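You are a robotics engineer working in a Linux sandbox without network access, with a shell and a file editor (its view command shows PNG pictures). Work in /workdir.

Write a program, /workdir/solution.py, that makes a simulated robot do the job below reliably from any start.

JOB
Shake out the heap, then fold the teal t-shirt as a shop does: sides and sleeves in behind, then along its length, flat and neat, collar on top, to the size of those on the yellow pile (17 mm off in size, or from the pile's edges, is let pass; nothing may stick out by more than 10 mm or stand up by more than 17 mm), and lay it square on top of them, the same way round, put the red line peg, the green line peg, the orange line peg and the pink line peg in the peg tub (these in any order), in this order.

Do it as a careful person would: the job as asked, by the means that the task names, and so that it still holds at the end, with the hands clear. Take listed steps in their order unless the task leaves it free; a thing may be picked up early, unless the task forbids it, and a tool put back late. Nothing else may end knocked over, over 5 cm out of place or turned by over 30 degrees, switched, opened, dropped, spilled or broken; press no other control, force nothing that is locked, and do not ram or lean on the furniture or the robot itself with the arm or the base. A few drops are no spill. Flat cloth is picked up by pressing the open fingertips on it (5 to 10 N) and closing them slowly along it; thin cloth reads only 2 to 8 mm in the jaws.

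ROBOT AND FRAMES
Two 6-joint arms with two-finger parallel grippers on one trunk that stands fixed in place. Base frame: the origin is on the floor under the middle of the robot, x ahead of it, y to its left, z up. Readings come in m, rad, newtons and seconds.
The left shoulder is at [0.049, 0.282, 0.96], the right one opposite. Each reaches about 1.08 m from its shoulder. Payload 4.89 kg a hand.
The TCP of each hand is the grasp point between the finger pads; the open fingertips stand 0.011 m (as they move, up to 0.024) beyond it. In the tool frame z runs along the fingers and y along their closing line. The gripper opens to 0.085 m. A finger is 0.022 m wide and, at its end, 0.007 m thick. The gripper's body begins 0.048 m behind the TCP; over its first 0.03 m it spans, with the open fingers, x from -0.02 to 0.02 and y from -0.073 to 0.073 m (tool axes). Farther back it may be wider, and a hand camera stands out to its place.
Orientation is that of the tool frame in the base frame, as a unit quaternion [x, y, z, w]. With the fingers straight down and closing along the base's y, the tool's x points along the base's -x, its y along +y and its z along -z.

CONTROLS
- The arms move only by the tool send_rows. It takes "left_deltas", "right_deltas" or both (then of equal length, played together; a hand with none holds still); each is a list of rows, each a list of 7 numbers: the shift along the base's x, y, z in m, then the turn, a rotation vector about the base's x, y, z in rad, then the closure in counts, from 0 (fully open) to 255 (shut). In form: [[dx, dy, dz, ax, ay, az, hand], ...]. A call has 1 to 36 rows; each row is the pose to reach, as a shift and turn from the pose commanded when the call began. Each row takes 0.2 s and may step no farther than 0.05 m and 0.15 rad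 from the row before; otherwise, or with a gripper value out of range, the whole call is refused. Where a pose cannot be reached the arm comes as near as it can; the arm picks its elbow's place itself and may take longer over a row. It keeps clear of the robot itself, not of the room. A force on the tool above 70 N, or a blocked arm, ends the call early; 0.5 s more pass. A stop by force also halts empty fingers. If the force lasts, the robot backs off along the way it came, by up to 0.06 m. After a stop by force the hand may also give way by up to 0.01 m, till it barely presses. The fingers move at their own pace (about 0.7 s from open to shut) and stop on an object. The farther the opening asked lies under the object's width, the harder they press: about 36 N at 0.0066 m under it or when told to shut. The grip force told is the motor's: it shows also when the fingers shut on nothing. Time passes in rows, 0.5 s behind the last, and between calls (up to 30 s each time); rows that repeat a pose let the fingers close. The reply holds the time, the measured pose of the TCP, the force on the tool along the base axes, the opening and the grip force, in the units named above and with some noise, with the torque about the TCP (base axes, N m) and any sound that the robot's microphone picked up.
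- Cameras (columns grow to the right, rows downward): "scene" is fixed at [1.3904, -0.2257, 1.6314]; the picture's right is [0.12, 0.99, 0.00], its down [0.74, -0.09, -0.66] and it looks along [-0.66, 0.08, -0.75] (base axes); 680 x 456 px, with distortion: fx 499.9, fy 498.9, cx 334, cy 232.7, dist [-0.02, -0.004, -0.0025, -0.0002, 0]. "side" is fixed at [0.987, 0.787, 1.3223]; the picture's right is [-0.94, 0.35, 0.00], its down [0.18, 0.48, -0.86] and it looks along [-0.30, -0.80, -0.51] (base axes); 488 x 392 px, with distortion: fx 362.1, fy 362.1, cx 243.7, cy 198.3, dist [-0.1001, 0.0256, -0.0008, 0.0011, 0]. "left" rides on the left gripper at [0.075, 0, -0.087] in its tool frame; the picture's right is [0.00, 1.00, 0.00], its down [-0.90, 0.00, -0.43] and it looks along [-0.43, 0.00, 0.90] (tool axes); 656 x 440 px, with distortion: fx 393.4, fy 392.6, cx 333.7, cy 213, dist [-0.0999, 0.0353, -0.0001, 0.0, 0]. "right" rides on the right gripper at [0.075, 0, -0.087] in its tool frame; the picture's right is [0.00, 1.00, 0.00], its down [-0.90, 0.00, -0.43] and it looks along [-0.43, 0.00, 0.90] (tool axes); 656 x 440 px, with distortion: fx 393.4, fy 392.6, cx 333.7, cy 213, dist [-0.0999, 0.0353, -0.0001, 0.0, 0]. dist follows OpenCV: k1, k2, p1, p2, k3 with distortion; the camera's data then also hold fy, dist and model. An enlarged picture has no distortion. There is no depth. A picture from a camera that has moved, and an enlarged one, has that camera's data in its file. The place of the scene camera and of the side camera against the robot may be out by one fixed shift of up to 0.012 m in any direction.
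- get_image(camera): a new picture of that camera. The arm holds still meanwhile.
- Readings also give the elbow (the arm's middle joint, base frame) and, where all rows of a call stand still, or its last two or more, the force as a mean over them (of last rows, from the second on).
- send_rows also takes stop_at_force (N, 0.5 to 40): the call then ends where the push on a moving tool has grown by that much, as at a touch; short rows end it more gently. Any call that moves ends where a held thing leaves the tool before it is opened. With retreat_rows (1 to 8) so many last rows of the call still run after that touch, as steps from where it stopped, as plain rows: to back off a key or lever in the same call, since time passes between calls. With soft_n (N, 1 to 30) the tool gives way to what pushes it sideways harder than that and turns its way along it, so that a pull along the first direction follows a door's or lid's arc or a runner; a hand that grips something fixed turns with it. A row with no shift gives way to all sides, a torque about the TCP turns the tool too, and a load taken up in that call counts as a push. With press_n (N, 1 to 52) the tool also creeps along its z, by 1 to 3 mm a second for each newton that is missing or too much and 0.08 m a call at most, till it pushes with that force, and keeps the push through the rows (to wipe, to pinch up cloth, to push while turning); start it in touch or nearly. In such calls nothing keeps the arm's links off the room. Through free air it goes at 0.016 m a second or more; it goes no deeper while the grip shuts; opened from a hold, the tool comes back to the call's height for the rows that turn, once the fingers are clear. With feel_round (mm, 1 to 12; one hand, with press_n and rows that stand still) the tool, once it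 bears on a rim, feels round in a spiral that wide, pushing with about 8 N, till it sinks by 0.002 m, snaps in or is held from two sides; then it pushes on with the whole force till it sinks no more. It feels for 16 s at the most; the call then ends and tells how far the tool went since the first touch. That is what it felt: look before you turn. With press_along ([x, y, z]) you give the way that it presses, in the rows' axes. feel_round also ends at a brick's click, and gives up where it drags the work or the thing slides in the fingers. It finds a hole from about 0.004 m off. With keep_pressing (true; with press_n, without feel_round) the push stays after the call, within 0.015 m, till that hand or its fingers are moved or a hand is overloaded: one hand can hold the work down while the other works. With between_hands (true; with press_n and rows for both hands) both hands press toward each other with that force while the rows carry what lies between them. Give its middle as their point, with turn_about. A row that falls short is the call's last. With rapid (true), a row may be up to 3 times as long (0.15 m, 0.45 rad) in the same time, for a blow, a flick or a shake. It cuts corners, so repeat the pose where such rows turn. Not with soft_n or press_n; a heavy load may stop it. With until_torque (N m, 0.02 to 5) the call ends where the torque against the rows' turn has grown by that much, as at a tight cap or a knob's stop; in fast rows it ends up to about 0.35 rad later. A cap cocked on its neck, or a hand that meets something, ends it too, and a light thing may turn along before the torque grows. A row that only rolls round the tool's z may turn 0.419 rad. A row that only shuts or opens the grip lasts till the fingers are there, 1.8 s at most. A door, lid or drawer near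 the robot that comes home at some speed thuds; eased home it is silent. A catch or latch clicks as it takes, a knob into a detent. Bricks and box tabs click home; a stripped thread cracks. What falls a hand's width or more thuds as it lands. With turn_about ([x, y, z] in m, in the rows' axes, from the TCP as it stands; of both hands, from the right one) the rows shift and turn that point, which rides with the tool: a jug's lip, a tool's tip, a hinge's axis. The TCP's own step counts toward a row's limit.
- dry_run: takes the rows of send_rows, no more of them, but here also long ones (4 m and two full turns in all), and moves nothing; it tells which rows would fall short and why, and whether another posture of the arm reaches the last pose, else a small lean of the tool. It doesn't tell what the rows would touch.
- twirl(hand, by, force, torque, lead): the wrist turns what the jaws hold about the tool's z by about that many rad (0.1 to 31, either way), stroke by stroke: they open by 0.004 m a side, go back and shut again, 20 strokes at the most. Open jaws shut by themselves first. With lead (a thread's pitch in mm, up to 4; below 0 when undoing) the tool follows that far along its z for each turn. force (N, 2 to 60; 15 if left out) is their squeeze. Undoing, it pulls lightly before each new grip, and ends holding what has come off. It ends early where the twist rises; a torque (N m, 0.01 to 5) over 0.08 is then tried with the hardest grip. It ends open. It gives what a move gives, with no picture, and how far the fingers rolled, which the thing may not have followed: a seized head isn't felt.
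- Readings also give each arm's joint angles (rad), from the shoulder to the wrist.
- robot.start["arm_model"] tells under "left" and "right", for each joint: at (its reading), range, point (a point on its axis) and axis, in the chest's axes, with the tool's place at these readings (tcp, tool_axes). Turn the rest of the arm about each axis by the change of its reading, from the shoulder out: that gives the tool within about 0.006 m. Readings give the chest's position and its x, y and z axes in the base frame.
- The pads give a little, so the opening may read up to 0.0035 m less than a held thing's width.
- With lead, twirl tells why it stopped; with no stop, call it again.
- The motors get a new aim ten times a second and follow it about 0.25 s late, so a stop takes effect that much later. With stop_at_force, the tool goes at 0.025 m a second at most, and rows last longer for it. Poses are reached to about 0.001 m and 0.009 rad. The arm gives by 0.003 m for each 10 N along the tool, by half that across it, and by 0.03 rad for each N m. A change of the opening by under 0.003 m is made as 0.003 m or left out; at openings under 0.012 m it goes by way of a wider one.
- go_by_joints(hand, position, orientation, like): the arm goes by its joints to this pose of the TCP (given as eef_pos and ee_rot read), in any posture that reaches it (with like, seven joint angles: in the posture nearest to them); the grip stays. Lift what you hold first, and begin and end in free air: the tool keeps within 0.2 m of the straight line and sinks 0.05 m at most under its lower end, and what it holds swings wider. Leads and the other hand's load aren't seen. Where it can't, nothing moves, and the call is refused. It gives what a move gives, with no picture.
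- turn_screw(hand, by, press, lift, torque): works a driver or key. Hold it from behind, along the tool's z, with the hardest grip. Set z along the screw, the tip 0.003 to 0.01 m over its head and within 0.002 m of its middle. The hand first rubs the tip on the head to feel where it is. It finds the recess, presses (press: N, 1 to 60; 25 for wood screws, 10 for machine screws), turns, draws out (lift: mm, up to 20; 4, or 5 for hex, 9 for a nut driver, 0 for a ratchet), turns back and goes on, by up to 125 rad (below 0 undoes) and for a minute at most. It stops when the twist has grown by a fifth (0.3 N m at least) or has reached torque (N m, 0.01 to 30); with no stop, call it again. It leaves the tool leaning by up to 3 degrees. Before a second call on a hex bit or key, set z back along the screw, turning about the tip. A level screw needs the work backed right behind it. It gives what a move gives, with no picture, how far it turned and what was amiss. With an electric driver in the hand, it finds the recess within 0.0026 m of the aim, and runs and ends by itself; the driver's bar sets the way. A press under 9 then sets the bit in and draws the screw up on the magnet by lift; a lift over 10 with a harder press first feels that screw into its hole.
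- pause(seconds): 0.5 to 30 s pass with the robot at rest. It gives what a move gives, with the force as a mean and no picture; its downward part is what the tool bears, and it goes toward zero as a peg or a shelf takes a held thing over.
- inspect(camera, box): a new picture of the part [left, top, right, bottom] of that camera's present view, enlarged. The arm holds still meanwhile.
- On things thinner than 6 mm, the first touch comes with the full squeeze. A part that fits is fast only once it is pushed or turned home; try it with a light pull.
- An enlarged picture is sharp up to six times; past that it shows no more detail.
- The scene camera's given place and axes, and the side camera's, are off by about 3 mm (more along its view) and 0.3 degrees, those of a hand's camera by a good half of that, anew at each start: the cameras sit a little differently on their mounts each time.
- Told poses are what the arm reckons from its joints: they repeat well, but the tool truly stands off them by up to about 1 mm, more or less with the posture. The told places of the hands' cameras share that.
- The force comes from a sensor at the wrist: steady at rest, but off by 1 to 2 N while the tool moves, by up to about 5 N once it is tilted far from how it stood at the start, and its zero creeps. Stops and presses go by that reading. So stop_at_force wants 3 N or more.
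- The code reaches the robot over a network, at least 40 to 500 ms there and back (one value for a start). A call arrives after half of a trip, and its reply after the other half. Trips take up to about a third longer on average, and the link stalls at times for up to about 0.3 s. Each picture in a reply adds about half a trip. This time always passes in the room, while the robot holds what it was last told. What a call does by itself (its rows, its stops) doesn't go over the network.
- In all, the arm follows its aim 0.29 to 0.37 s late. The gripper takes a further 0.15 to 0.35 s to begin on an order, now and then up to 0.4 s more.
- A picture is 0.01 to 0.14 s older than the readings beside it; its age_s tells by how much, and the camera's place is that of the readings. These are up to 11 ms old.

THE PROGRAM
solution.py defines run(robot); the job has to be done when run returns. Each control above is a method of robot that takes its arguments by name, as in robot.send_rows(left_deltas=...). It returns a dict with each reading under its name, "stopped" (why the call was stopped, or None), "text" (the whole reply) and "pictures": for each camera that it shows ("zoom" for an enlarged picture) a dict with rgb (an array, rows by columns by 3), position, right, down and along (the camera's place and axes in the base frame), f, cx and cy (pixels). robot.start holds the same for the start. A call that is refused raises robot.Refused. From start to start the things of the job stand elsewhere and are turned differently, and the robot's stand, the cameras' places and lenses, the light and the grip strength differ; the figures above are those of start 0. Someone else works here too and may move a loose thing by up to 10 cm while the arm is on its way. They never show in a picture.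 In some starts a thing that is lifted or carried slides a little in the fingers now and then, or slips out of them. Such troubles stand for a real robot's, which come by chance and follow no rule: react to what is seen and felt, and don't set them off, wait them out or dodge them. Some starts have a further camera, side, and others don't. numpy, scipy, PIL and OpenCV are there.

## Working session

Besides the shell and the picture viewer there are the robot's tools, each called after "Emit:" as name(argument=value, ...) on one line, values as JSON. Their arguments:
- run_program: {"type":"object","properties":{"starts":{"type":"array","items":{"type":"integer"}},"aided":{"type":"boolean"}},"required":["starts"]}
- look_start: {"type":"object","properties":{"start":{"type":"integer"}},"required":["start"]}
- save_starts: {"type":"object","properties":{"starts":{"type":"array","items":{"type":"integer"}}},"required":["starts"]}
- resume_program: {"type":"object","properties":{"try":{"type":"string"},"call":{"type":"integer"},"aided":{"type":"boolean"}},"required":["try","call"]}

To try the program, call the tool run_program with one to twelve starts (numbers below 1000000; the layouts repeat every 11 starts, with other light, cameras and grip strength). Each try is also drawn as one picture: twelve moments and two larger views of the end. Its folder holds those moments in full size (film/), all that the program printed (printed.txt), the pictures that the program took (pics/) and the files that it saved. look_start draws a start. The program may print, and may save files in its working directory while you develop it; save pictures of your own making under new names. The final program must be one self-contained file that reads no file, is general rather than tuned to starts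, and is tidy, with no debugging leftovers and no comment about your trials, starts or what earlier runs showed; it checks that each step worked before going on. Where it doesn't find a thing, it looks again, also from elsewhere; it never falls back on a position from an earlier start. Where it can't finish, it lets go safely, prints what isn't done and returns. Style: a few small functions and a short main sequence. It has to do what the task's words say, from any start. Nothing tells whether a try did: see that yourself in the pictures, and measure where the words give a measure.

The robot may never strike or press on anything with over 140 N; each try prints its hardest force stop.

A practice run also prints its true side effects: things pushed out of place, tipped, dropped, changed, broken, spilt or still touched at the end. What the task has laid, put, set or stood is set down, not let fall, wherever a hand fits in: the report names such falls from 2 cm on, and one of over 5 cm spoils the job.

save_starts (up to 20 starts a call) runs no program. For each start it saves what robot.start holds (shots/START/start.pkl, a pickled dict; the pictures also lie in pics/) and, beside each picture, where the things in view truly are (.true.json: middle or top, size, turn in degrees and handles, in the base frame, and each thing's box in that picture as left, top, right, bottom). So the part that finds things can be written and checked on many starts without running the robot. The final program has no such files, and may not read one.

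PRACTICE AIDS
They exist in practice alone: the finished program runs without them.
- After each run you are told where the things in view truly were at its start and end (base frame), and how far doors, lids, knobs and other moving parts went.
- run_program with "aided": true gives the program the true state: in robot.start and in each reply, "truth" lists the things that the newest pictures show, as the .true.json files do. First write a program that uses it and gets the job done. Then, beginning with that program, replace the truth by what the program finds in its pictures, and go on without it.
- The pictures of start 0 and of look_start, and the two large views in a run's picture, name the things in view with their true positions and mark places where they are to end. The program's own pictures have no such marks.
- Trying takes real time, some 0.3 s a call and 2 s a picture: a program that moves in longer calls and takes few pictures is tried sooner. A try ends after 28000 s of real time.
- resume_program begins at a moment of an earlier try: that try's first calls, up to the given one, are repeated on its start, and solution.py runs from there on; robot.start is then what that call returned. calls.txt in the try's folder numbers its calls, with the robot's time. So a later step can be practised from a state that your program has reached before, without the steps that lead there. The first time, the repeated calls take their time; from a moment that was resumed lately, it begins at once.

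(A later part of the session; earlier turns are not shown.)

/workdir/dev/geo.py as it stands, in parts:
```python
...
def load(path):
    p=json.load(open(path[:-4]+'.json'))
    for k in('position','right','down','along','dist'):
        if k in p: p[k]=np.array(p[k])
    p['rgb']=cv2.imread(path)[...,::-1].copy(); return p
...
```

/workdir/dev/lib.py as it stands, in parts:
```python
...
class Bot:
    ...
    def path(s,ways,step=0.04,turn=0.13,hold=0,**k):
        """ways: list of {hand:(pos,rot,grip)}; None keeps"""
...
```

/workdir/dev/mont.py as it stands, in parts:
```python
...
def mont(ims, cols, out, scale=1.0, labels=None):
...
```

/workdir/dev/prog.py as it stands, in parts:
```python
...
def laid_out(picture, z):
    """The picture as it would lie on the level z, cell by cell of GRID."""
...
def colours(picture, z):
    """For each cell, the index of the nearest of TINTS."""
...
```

```bash
cd /workdir; for d in runs/018* runs/019*; do n=${d: -3}; k=$(grep -n '^STRIP' $d/log.txt | cut -d: -f1 | head -1); [ -z "$k" ] && continue; python3 - $d $k <<'E'
import sys,re,ast
T=open(sys.argv[1]+'/log.txt').read().splitlines()[int(sys.argv[2])-1:]
w=ast.literal_eval(T[0][6:T[0].index(']')+1]); P=[l for l in T if l.startswith('PLAN')][0]; D=ast.literal_eval(P[P.index('{'):]); E=[l for l in T if l.startswith('END')][0]
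t=lambda h:' '.join(p.split('/')[2] for p in [D[h].split()[i] for i in(2,5,9,11,12,14,16)])
F=[re.findall(r'F=\[([^]]*)\]',l) for l in T if l.startswith('[t=')][2]
print(sys.argv[1][-3:],w[1],'->',E[5:8],'L',t('left'),'R',t('right'),F)
E
done
```

```text
716 163 -> 209 L -33 -11 -33 -33 -33 -33 -33 R 33 33 33 33 33 33 33 ['0.1, 0.5, 0.0', '0.9, -0.1, 0.0']
717 159 -> 187 L -22 -22 -33 -33 -33 -33 -33 R 33 33 33 33 33 33 33 ['1.1, -0.2, -0.9', '-2.6, 1.0, 10.5']
718 169 -> 219 L -22 -11 -33 -33 -33 -33 -33 R 33 33 33 33 33 33 33 ['0.5, -0.7, -0.3', '0.1, 2.7, 0.3']
719 163 -> 207 L -33 -11 -33 -33 -33 -33 -33 R 33 33 33 33 33 33 33 ['0.7, -1.5, -1.4', '1.9, 1.1, -2.5']
720 152 -> 173 L -33 -22 -33 -33 -33 -33 -33 R 33 33 33 33 33 33 33 ['-0.6, 0.7, 2.2', '0.5, 1.3, -0.2']
721 174 -> 205 L -22 -11 -33 -55 -44 -33 -33 R 33 33 33 33 33 33 33 ['2.0, -1.4, 0.3', '-0.8, 2.1, 0.8']
722 160 -> 176 L -22 -11 -33 -55 -44 -33 -33 R 33 33 33 33 33 33 33 ['1.2, -6.0, -1.9', '-1.6, 2.4, 0.1']
723 177 -> 193 L 11 0 33 44 33 33 33 R 33 33 33 33 33 33 33 ['2.8, -1.1, -2.1', '-0.1, 0.8, 2.0']
724 153 -> 189 L -22 -11 -33 -33 -33 -33 -33 R 33 33 33 33 33 33 33 ['-2.5, -0.7, -1.3', '-3.5, 1.9, 0.1']
725 155 -> 194 L 11 0 33 44 44 33 33 R 33 33 33 33 33 33 33 ['2.2, -5.9, -2.3', '-2.1, 5.1, 0.5']
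726 159 -> 184 L 11 0 33 44 44 33 33 R 33 33 33 33 33 33 33 ['6.7, -3.3, -3.3', '-1.2, 5.2, -0.6']
727 160 -> 202 L -33 -11 -33 -33 -33 -33 -33 R 33 33 33 33 33 33 33 ['-0.9, -1.0, 0.2', '0.4, 0.1, -0.8']
728 161 -> 190 L -22 -11 -33 -33 -33 -33 -33 R 33 33 33 33 33 33 33 ['-1.0, -1.2, 0.9', '0.1, 1.6, -1.0']
730 173 -> 208 L -33 -11 -33 -33 -33 -33 -33 R 33 33 33 33 33 33 33 ['-0.1, 0.2, 0.5', '0.8, -1.9, 0.8']
731 163 -> 213 L -33 -11 -33 -33 -33 -33 -33 R 33 33 33 33 33 33 33 ['-1.5, -1.0, -1.7', '0.7, 0.3, -0.7']
732 155 -> 206 L 22 0 33 55 55 33 33 R 33 33 33 33 33 33 33 ['1.9, -0.1, -1.1', '-1.5, 2.5, 0.3']
733 167 -> 205 L -22 -11 -33 -55 -44 -33 -33 R 33 33 33 33 33 33 33 ['1.4, -3.0, -0.3', '-0.8, 2.8, 1.2']
735 160 -> 194 L -22 -11 -33 -33 -33 -33 -33 R 33 33 33 33 33 33 33 ['1.6, 0.4, 0.1', '-1.3, -1.2, 0.3']
736 172 -> 214 L 11 0 33 44 44 33 33 R 33 33 33 33 33 33 33 ['0.2, -3.7, -0.5', '-1.1, 3.5, 1.6']
737 164 -> 190 L 11 0 33 55 44 33 33 R 33 33 33 33 33 33 33 ['1.6, 0.5, -4.6', '-2.5, 3.7, 0.1']
738 163 -> 182 L -33 -11 -33 -33 -33 -33 -33 R 33 33 33 33 33 33 33 ['0.4, -1.2, -1.0', '1.1, -0.7, -0.3']
739 172 -> 208 L -22 -11 -33 -33 -33 -33 -33 R 33 33 33 33 33 33 33 ['1.3, -3.1, -2.0', '-0.3, 3.0, -0.1']
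```

```bash
cd /workdir; cat > /tmp/t/c1.py <<'E'
import sys,glob; sys.path.insert(0,'/workdir/dev')
from geo import *; from mont import *
import prog as P
fs=sorted(glob.glob('/workdir/runs/019_start729/pics/*.png')); print([f.split('/')[-1] for f in fs])
A=[]
PAL=np.uint8([(100,150,200),(220,220,220),(128,128,128),(200,100,0),(120,120,0),(0,255,255),(0,0,255),(0,200,0),(0,128,255),(200,100,255)])
for f in [f for f in fs if '/000' not in f and 'left' not in f][:4]:
    p=load(f); A.append(cv2.resize(p['rgb'][...,::-1],(400,270))); A.append(cv2.resize(PAL[P.colours(p,0.776)][::-1,::-1][:,250:],(400,270)))
    im=P.laid_out(p,0.78); L=np.log(im+8); t=L[...,0]-L[...,1]+1j*(L[...,2]-L[...,1])
    for xy in((0.726,-0.279),(0.7,-0.1),(0.7,-0.45)):
        k=np.linalg.norm(P.GRID-xy,axis=2)<0.03; print(f[-13:],xy,np.round(t[k].mean(),2),im[k].mean(0).round())
mont(A,4,'/workdir/v/a.png',1)
E
rm v/a.png; python3 /tmp/t/c1.py
```

```text
['000_left.png', '000_right.png', '000_scene.png', '000_side.png', '002_left.png', '003_right.png', '004_scene.png', '006_right.png', '008_right.png', '009_scene.png']
003_right.png (0.726, -0.279) (-0.06-0.55j) [152. 163.  90.]
003_right.png (0.7, -0.1) (-0.06-0.17j) [148. 158. 132.]
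003_right.png (0.7, -0.45) (-0.07-0.15j) [148. 159. 136.]
004_scene.png (0.726, -0.279) (0.17-0.55j) [223. 187. 104.]
004_scene.png (0.7, -0.1) (0.23-0.32j) [201. 158. 114.]
004_scene.png (0.7, -0.45) (0.17-0.13j) [202. 169. 148.]
006_right.png (0.726, -0.279) (-0.04-0.55j) [150. 157.  88.]
006_right.png (0.7, -0.1) (-0.07-0.17j) [161. 173. 145.]
006_right.png (0.7, -0.45) (-0.01-0.19j) [131. 133. 109.]
008_right.png (0.726, -0.279) (-0.06-0.55j) [166. 177.  99.]
008_right.png (0.7, -0.1) (-0.06-0.17j) [161. 172. 144.]
008_right.png (0.7, -0.45) (-0.01-0.19j) [130. 131. 107.]
```

View /workdir/v/a.png

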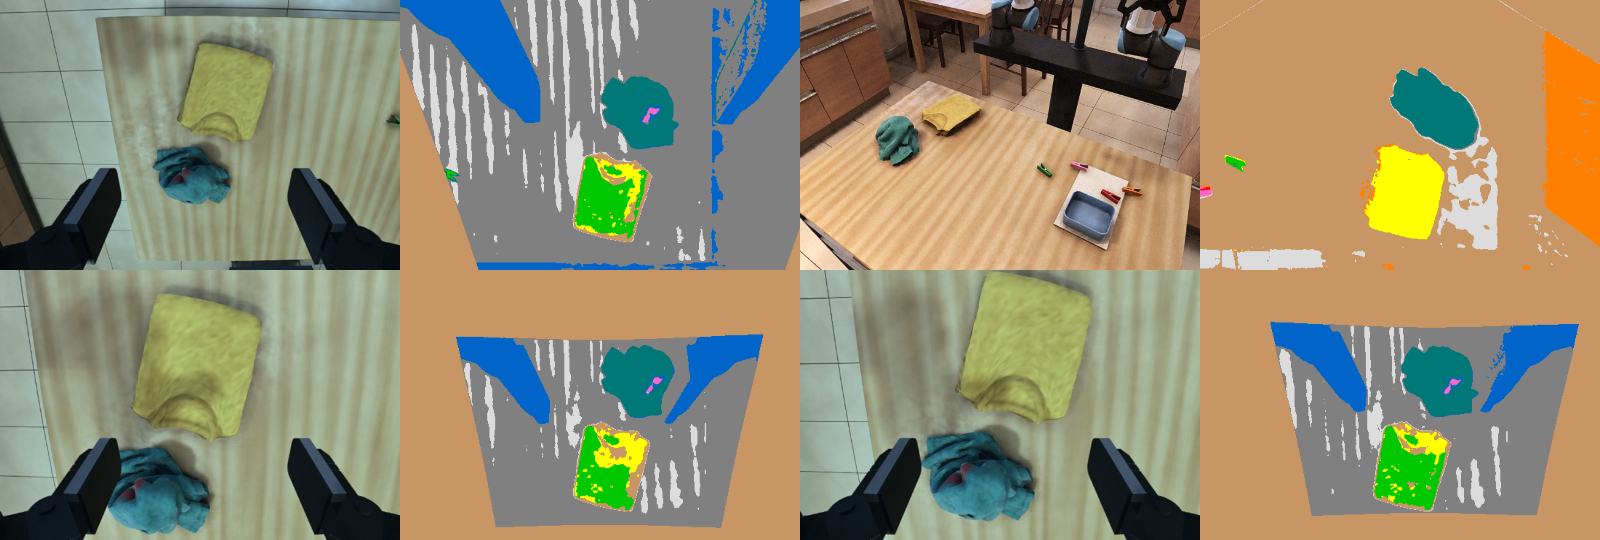

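```bash
cd /workdir; ls; ls dev; wc -l dev/prog.py; sed -n 1,420p dev/prog.py
```

```text
dev
log.txt
pics
runs
shots
solution.py
start0
v
__pycache__
aid.py
b2.py
b3.py
ed.py
ends.py
fake.py
flow.py
geo.py
hang.py
hts.py
kin.py
knobs.py
knobs_018.py
lib.py
mont.py
ops.py
ops2.py
ops3.py
ops4.py
own.py
pp.sh
prog.py
prog_017.py
q.py
queue.json
see.py
sim.py
stack.py
stereo.py
strips.py
sum.sh
surv.py
tops.py
938 dev/prog.py
"""Shake out the teal t-shirt, fold it onto the yellow pile, then put the line pegs in the tub.

Angles are in degrees. A pose is [x, y, z, yaw, roll, tilt, opening], taken at the closed
fingertips. A spot is a wish for a pose, [x, y, z, yaw, lean along x, lean along y, opening], with z
the height of the lowest finger corner. A way is a dict that gives each moving hand a pose or spot.
"""
import itertools
import sys; sys.path.insert(0, '/workdir/dev'); from aid import *  #dev

import cv2
import numpy as np
from scipy.spatial import cKDTree
from scipy.spatial.distance import cdist
from scipy.spatial.transform import Rotation

SIDE = {"left": 1, "right": -1}
TABLE = 0.74
PILE_TOP = TABLE + 0.042
FOLDED = np.array([0.189, 0.229])  # width and length of a folded shirt
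PEGS = ("red", "green", "orange", "pink")
OPEN = 0.085
TIP = 0.024  # from the TCP to the closed fingertips
UP = np.array([0.0, 0.0, 1.0])
DOWN = Rotation.from_quat([0, 1, 0, 0])
LEANS = np.array(list(itertools.product(range(-66, 67, 11), repeat=2)), float)


class Trouble(Exception):
    """A step did not work."""


# ---------------------------------------------------------------- geometry

def bearing(v):
    return np.degrees(np.arctan2(v[1], v[0]))


def toward(angle):
    return np.array([np.cos(np.radians(angle)), np.sin(np.radians(angle))])


def unit(v):
    return v / np.linalg.norm(v, axis=-1, keepdims=True)


def wrap(angle, period=360):
    return (angle + period / 2) % period - period / 2


def spot(xy, z, yaw=0, lean=(0, 0), opening=0.0):
    return np.array([xy[0], xy[1], z, yaw, *lean, opening], float)


def shifted(q, by=(0, 0, 0), opening=None):
    return np.r_[q[:3] + by, q[3:6], q[6] if opening is None else opening]


def pair(xy, z, span, facing=0, yaw=90, lean=0, inward=0, opening=0.0):
    """Both hands abreast of the direction `facing`, leaning that way and toward each other."""
    across = toward(facing + 90)
    return {h: spot(xy + s * across * span / 2, z, facing + yaw,
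                    lean * toward(facing) - s * inward * across, opening) for h, s in SIDE.items()}


def rotation(q):
    return Rotation.from_euler("ZXY", q[..., 3:6] * [1, 1, -1], degrees=True) * DOWN


def tcp(q):
    return q[..., :3] - TIP * rotation(q).as_matrix()[..., 2]


def overhang(q):
    """How far the lowest finger corner lies under the pose's point."""
    x, y, z = rotation(q).as_matrix()[..., 2, :].T
    return 0.013 * (q[..., 6] / OPEN) ** 2.7 * z + abs(y) * (q[..., 6] / 2 + 0.004) + abs(x) * 0.011


# ---------------------------------------------------------------- reach and clearance

def arm_base(hand):
    return np.array([0.06, 0.42 * SIDE[hand], 0.96])


def easy_yaw(hand, xy):
    """The yaw that puts the last joint in the middle of its range."""
    return bearing(xy[:2] - arm_base(hand)[:2]) + 8 * SIDE[hand]


def arm(hand, q):
    """For each pose: balls (x, y, z, radius) that cover the arm, and a strain, over 0 if out of reach."""
    q, s, base = np.atleast_2d(q), SIDE[hand], arm_base(hand)
    x, y, z = rotation(q).as_matrix().transpose(2, 0, 1)
    grasp = q[:, :3] - TIP * z
    wrist3 = grasp - 0.2417 * z
    w = (wrist3 - base).T
    pan = np.arctan2(w[1], w[0]) + s * np.arcsin(0.128 / np.maximum(0.13, np.hypot(w[0], w[1])))
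    out = np.c_[np.cos(pan), np.sin(pan), 0 * pan]
    normal = np.cross(UP, out)
    link = unit(np.cross(z, normal))
    wrist2 = wrist3 - 0.0997 * link
    wrist1 = wrist2 - ((wrist2 - base) * normal).sum(1, keepdims=True) * normal
    far = np.linalg.norm(wrist1 - base, axis=1, keepdims=True)
    rise = np.arcsin((wrist1 - base)[:, 2:] / far)
    rise += np.arccos(np.minimum(1, (0.425 ** 2 + far ** 2 - 0.392 ** 2) / (0.85 * far)))
    elbow = base + 0.425 * (np.cos(rise) * out + np.sin(rise) * UP)
    parts = [(base - s * 0.138 * normal, elbow - s * 0.138 * normal, 0.06, 4), (elbow, wrist1, 0.052, 8),
             (wrist1, wrist2, 0.052, 3), (wrist2, wrist3 + 0.02 * link, 0.052, 3),
             (wrist3 - 0.03 * z, grasp - 0.1 * z, 0.048, 5),
             (grasp - 0.07 * z + 0.045 * y, grasp - 0.07 * z - 0.045 * y, 0.024, 4),
             (grasp - 0.09 * z, grasp - 0.095 * z + 0.075 * x, 0.027, 3)]
    balls = np.hstack([np.dstack([np.linspace(a, b, n, axis=1), np.full((len(q), n), radius)])
                       for a, b, radius, n in parts])
    twist = (x * link).sum(1) - np.cos(np.radians(14))
    low = TABLE + 0.008 - (balls[:, -12:, 2] - balls[:, -12:, 3]).min(1)
    return balls, np.max([far[:, 0] - 0.803, twist, low], axis=0)


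def gaps(left, right):
    """Least distance between each posture of the left arm and each of the right."""
    a, b = left.reshape(-1, 4), right.reshape(-1, 4)
    free = cdist(a[:, :3], b[:, :3]) - a[:, 3:] - b[:, 3]
    return free.reshape(*left.shape[:2], *right.shape[:2]).min((1, 3))


def choices(hand, wish):
    """The best poses for a spot, with their costs and balls. Open fingers come down level."""
    q = np.tile(wish, (len(LEANS), 1))
    q[:, 4:6] = LEANS
    if wish[6] > 0 and wish[2] < TABLE + 0.075:
        q = q[q[:, 4] == 0]
    q[:, 2] += overhang(q)
    balls, strain = arm(hand, q)
    lean = np.radians(np.hypot(*wish[4:6]))
    axis = np.r_[np.sin(lean) * toward(bearing(wish[4:6])), -np.cos(lean)]
    off = np.degrees(np.arccos(np.clip(rotation(q).as_matrix()[..., 2] @ axis, -1, 1)))
    cost = off ** 1.5 + (strain > 0) * (1e3 + 1e5 * strain)
    best = np.argsort(cost)[:24]
    return q[best], cost[best], balls[best]


def tracks(hand, ways, now, either_way):
    """Choices along the ways for one hand; an empty hand may take its fingers either way round."""
    if hand not in ways[0]:
        return [(0, [(now[None], np.zeros(1), arm(hand, now)[0])] * len(ways))]
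    spots = np.array([way[hand] for way in ways])
    twist = spots[:, 3] - [easy_yaw(hand, s) for s in spots]
    turns = [t for t in range(-540, 541, 180) if either_way and abs(twist + t).max() < 166]
    return [(2 * abs(twist + t).mean() + abs(spots[0, 3] + t - now[3]),
             [choices(hand, s + t * np.eye(7)[3]) for s in spots])
            for t in turns or [180 * round((now[3] - spots[0, 3]) / 180)]]


def plan(ways, now, either_way=False):
    """Poses for ways of spots: each hand leans as near its wish as reach and the other arm allow."""
    plans = []
    for (left_cost, lefts), (right_cost, rights) in itertools.product(
            *[tracks(h, ways, now[h], either_way) for h in SIDE]):
        total, trail = np.array([[left_cost + right_cost]]), []
        before = [now[h][None] for h in SIDE]
        for left, right in zip(lefts, rights):
            weight = 0.15 if trail or not either_way else 0
            a, b = [weight * cdist(p[:, 4:6], c[0][:, 4:6]) ** 2 for p, c in zip(before, (left, right))]
            steps = total[:, :, None, None] + a[:, None, :, None] + b[None, :, None, :]
            steps = steps.reshape(total.size, len(left[0]), len(right[0]))
            trail.append((left[0], right[0], steps.argmin(0), total.shape))
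            crowding = 4e4 * np.maximum(0, 0.035 - gaps(left[2], right[2]))
            total, before = steps.min(0) + left[1][:, None] + right[1] + crowding, (left[0], right[0])
        pick, poses = np.unravel_index(total.argmin(), total.shape), []
        for *both, came, shape in reversed(trail):
            poses.insert(0, {h: q[k] for h, q, k in zip(SIDE, both, pick) if h in ways[0]})
            pick = np.unravel_index(came[pick], shape)
        plans.append((total.min(), poses))
    logplan(*min(plans, key=lambda p: p[0]), arm)  #dev
    return min(plans, key=lambda p: p[0])[1]


# ---------------------------------------------------------------- moving

def between(start, end, step):
    """The fewest even rows that take each hand from start to end."""
    for n in itertools.count(1):
        rows = {h: np.linspace(start[h], end[h], n + 1) for h in start}
        if all(np.linalg.norm(np.diff(tcp(q), axis=0), axis=1).max() < step
               and (rotation(q[1:]) * rotation(q[:-1]).inv()).magnitude().max() < 0.14
               for q in rows.values()):
            return [{h: rows[h][i] for h in start} for i in range(1, n + 1)]


class Bot:
    """The two arms, driven in poses."""

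    def __init__(self, robot):
        self.robot, self.reading = robot, robot.start
        self.opening = {h: min(OPEN, robot.start[h + "_width"]) for h in SIDE}

    def pose(self, hand):
        turn = Rotation.from_quat(self.reading[hand + "_ee_rot"])
        tips = self.reading[hand + "_eef_pos"] + TIP * turn.as_matrix()[:, 2]
        yaw, roll, tilt = (turn * DOWN.inv()).as_euler("ZXY", degrees=True)
        easy = easy_yaw(hand, tips)
        return np.r_[tips, easy + wrap(yaw - easy), roll, -tilt, self.opening[hand]]

    def poses(self):
        return {h: self.pose(h) for h in SIDE}

    def width(self, hand):
        return self.reading[hand + "_width"]

    def holds(self, hand):
        return self.opening[hand] == 0 and self.width(hand) > 0.0005

    def send(self, rows, **options):
        """One call that plays these ways, a row each. Tells why it stopped, if it did."""
        deltas = {}
        for h in rows[0]:
            now, q = self.pose(h), np.array([row[h] for row in rows])
            turn = (rotation(q) * rotation(now).inv()).as_rotvec()
            deltas[h + "_deltas"] = np.c_[tcp(q) - tcp(now), turn, np.round(255 * (1 - q[:, 6] / OPEN))].tolist()
        try:
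            self.reading = self.robot.send_rows(**deltas, **options)
        except self.robot.Refused as refusal:
            raise Trouble(f"a move was refused: {refusal}")
        self.opening.update({h: q[6] for h, q in rows[-1].items()})
        logsend(self)  #dev
        return self.reading["stopped"]

    def move(self, *ways, step=0.046):
        """Go through ways of poses; a hand that a way leaves out keeps its pose."""
        now = self.poses()
        rows = [{h: now[h] for h in SIDE if any(h in way for way in ways)}]
        for way in ways:
            rows += between(rows[-1], {**rows[-1], **way}, step)
        clear = [gaps(*[arm(h, row.get(h, now[h]))[0] for h in SIDE])[0, 0] for row in rows]
        logmove(rows, clear, arm)  #dev
        if min(clear) < min(-0.01, clear[0] - 0.003):
            raise Trouble("the arms would meet")
        for part in np.array_split(rows[1:], int(np.ceil((len(rows) - 1) / 36))):
            stopped = self.send(part)
            if stopped:
                raise Trouble(stopped)
        if any(np.linalg.norm(self.pose(h)[:3] - q[:3]) > 0.03 for h, q in rows[-1].items()):
            raise Trouble("a hand fell short")

    def carry(self, *ways, either_way=False, step=0.046):
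        """Go through ways of spots."""
        self.move(*plan(ways, self.poses(), either_way), step=step)

    def nudge(self, hands, by=(0, 0, 0), opening=None):
        self.move({h: shifted(self.pose(h), by, opening) for h in hands})

    def feel_down(self, hand, floor, force=4):
        """Sink till the hand, or what it holds, touches something. Tells the height reached."""
        q = self.pose(hand)
        rows = between({hand: q}, {hand: shifted(q, UP * (floor + overhang(q) - q[2]))}, 0.01)
        self.send(rows, stop_at_force=force)
        return self.pose(hand)[2] - overhang(self.pose(hand))

    def slide_fingers(self, hands, opening, force):
        """Press the fingertips down and slide them to this opening, with a slight rub."""
        now = self.poses()
        rows = [{h: shifted(now[h], np.r_[rub * toward(now[h][3]), 0], now[h][6] + (opening - now[h][6]) * i / 4)
                 for h in hands} for i, rub in enumerate(0.0013 * np.array([0, -1, 1, -1, 1]))]
        self.send(rows, press_n=force, press_along=[0, 0, -1])

    def shake(self, hands, by):
        now = self.poses()
        rows = [{h: shifted(now[h], k * np.array(by)) for h in hands} for k in (-1, -1, 0, 0) * 3]
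        if self.send(rows, rapid=True):
            raise Trouble("the shirt left the hand in the shake")

    def picture(self, camera):
        return logpic(self.robot.get_image(camera=camera))["pictures"][camera]  #dev
        return self.robot.get_image(camera=camera)["pictures"][camera]


# ---------------------------------------------------------------- seeing

CELL = 0.002
GRID = np.dstack(np.meshgrid(np.arange(0.53, 1.25, CELL), np.arange(-0.8, 0.8, CELL), indexing="ij"))
# A tint is log(red / green) + 1j * log(blue / green); all but WOOD are taken against the table's own.
WOOD = 0.24 - 0.36j
TINTS = {"wood": 0, "cream": -0.1 + 0.26j, "grey": -0.2 + 0.33j, "blue": -0.36 + 0.5j, "teal": -0.62 + 0.2j,
         "yellow": 0.02 - 0.33j, "red": 0.75 + 0.18j, "green": -0.62 - 0.2j, "orange": 0.3 - 0.19j,
         "pink": 0.28 + 0.5j}


def laid_out(picture, z):
    """The picture as it would lie on the level z, cell by cell of GRID."""
    rays = np.dstack([GRID, np.full(GRID.shape[:2], z)]) - picture["position"]
    depth = np.maximum(rays @ picture["along"], 1e-3)
    x, y = rays @ picture["right"] / depth, rays @ picture["down"] / depth
    k1, k2, p1, p2, k3 = picture.get("dist", np.zeros(5))
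    r2 = np.minimum(x * x + y * y, 2)
    radial = 1 + k1 * r2 + k2 * r2 ** 2 + k3 * r2 ** 3
    u = picture["cx"] + picture["f"] * (x * radial + 2 * p1 * x * y + p2 * (r2 + 2 * x * x))
    v = picture["cy"] + picture.get("fy", picture["f"]) * (y * radial + p1 * (r2 + 2 * y * y) + 2 * p2 * x * y)
    return cv2.remap(np.float32(picture["rgb"]), np.float32(u), np.float32(v), cv2.INTER_LINEAR)


def colours(picture, z):
    """For each cell, the index of the nearest of TINTS."""
    red, green, blue = np.log(cv2.GaussianBlur(laid_out(picture, z), (0, 0), 0.7) + 8).transpose(2, 0, 1)
    tint = red - green + 1j * (blue - green)
    wood = np.append(tint[(abs(tint - WOOD) < 0.2) & (GRID[..., 0] > 0.58)], WOOD)
    tint = np.where(red + green + blue > 7.5, tint - np.median(wood.real) - 1j * np.median(wood.imag), 0)
    return np.argmin([abs(tint - t) for t in TINTS.values()], axis=0)


def cells(view, colour):
    return np.uint8(view == list(TINTS).index(colour))


def outlines(mask, bridge=1):
    """Outlines of the patches in a mask, as points on the table, the largest first."""
    mask = cv2.morphologyEx(cv2.medianBlur(mask, 3), cv2.MORPH_CLOSE, np.ones((bridge, bridge), np.uint8))
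    found = sorted(cv2.findContours(mask, cv2.RETR_EXTERNAL, cv2.CHAIN_APPROX_NONE)[0], key=cv2.contourArea)
    return [GRID[c[:, 0, 1], c[:, 0, 0]] for c in reversed(found)]


def filled(outline):
    corners = np.int32(np.round((outline - GRID[0, 0]) / CELL)[:, ::-1])
    return cv2.fillPoly(np.zeros(GRID.shape[:2], np.uint8), [corners], 1)


def covered(outline):
    return filled(cv2.convexHull(np.float32(outline))[:, 0])


def middle(outline):
    return GRID[filled(outline) > 0].mean(0)


def area(outline):
    return cv2.contourArea(np.float32(outline))


def box(outline):
    """Centre, bearing of the long sides, and (width, length) of the tightest rectangle."""
    centre, size, angle = cv2.minAreaRect(np.float32(outline))
    return np.array(centre), wrap(angle + 90 * (size[1] > size[0]), 180), np.sort(size)


def find(view, colour, least=0.005):
    """The outline of the largest patch of a colour, or None if it covers less than `least` square metres."""
    found = outlines(cells(view, colour), bridge=3)
    return found[0] if found and area(found[0]) > least else None


def find_peg(view, colour):
    """The outline of a peg, or None. The shirt's print is left out, and the orange blur around red."""
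    mask, shirt = cells(view, colour), find(view, "teal")
    if colour == "orange":
        mask &= 1 - cv2.dilate(cv2.medianBlur(cells(view, "red"), 3), np.ones((7, 7), np.uint8))
    if shirt is not None:
        mask &= 1 - cv2.dilate(covered(shirt), np.ones((7, 7), np.uint8))
    for outline in outlines(mask, bridge=7):
        centre, _, (width, length) = box(outline)
        if centre[0] > 0.56 and width < 0.045 and 0.035 < length < 0.085 and area(outline) > 0.0004:
            return outline
    return None


def survey(bot, mid, apart=0.125):
    """Raise both hands, open, over the line y = mid and see the table with both their cameras."""
    up = {h: spot(q, max(q[2], 0.83), q[3], opening=q[6]) for h, q in bot.poses().items()}
    out = {h: spot([min(q[0], 0.8), mid + SIDE[h] * max(0.16, SIDE[h] * (q[1] - mid))], max(q[2], 0.9), q[3],
                   opening=OPEN) for h, q in up.items()}
    bot.move(*plan([up, out], bot.poses()), pair([0.63, mid], 1.196, 2 * apart, yaw=0, opening=OPEN))
    left, right = [colours(bot.picture(h), TABLE + 0.006) for h in SIDE]
    return np.where(GRID[..., 1] > mid, left, right)


def look_down(bot, hand, xy, z):
    """A picture from as straight above a point as the hand can get; the other hand stands back."""
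    other, = set(SIDE) - {hand}
    poses = np.array([[xy[0] - 0.06 - 0.0048 * tilt, xy[1], z, 0, 0, tilt, bot.opening[hand]]
                      for tilt in range(-22, 45, 11)])
    bot.move({hand: poses[np.argmin(np.maximum(0, arm(hand, poses)[1]))],
              other: spot([0.55, SIDE[other] * max(0.3, SIDE[other] * xy[1] + 0.4)], 1.15, opening=OPEN)})
    return bot.picture(hand)


def locate(bot, hand, colour, near, z):
    """The outline of a large thing, seen from above. If it is not near that place, the scene camera is asked."""
    for _ in range(3):
        if near is not None:
            outline = find(colours(look_down(bot, hand, near, z + 0.26), z), colour)
            if outline is not None and np.linalg.norm(middle(outline) - near) < 0.04:
                return outline
        if near is None or outline is None:
            outline = find(colours(bot.picture("scene"), z), colour)
        near = None if outline is None else middle(outline)
    raise Trouble(f"nothing {colour} is to be seen")


# ---------------------------------------------------------------- the shirt's shape

def traced(corners):
    return np.vstack([np.linspace(a, b, int(np.linalg.norm(b - a) / 0.003) + 1, endpoint=False)
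                      for a, b in zip(corners[:-1], corners[1:])])


HALF_SHIRT = np.array([(0, 0.006), (0.05, 0), (0.15, 0.052), (0.24, 0.105), (0.19, 0.18), (0.15, 0.17),
                       (0.148, 0.415), (0, 0.415)])
SLEEVE_TIP, HEM_CORNER = HALF_SHIRT[3], HALF_SHIRT[6]
SHIRT = traced(np.vstack([HALF_SHIRT, (HALF_SHIRT * [-1, 1])[-2::-1]]))
ONE_SIDE = SHIRT[(SHIRT[:, 0] < 0.07) & (SHIRT[:, 1] < 0.38)]
LAID = SHIRT[(SHIRT[:, 0] < 0) | (SHIRT[:, 1] < 0.26)]  # the far hem corner may be tucked under


class Frame:
    """Places on a shirt: across its middle line, and along that from the collar to the hem."""

    def __init__(self, outline, origin, along):
        self.outline, self.origin, self.along = outline, origin, along
        self.across = np.array([along[1], -along[0]])
        self.points = (outline - origin) @ np.array([self.across, along]).T

    def at(self, across, along):
```

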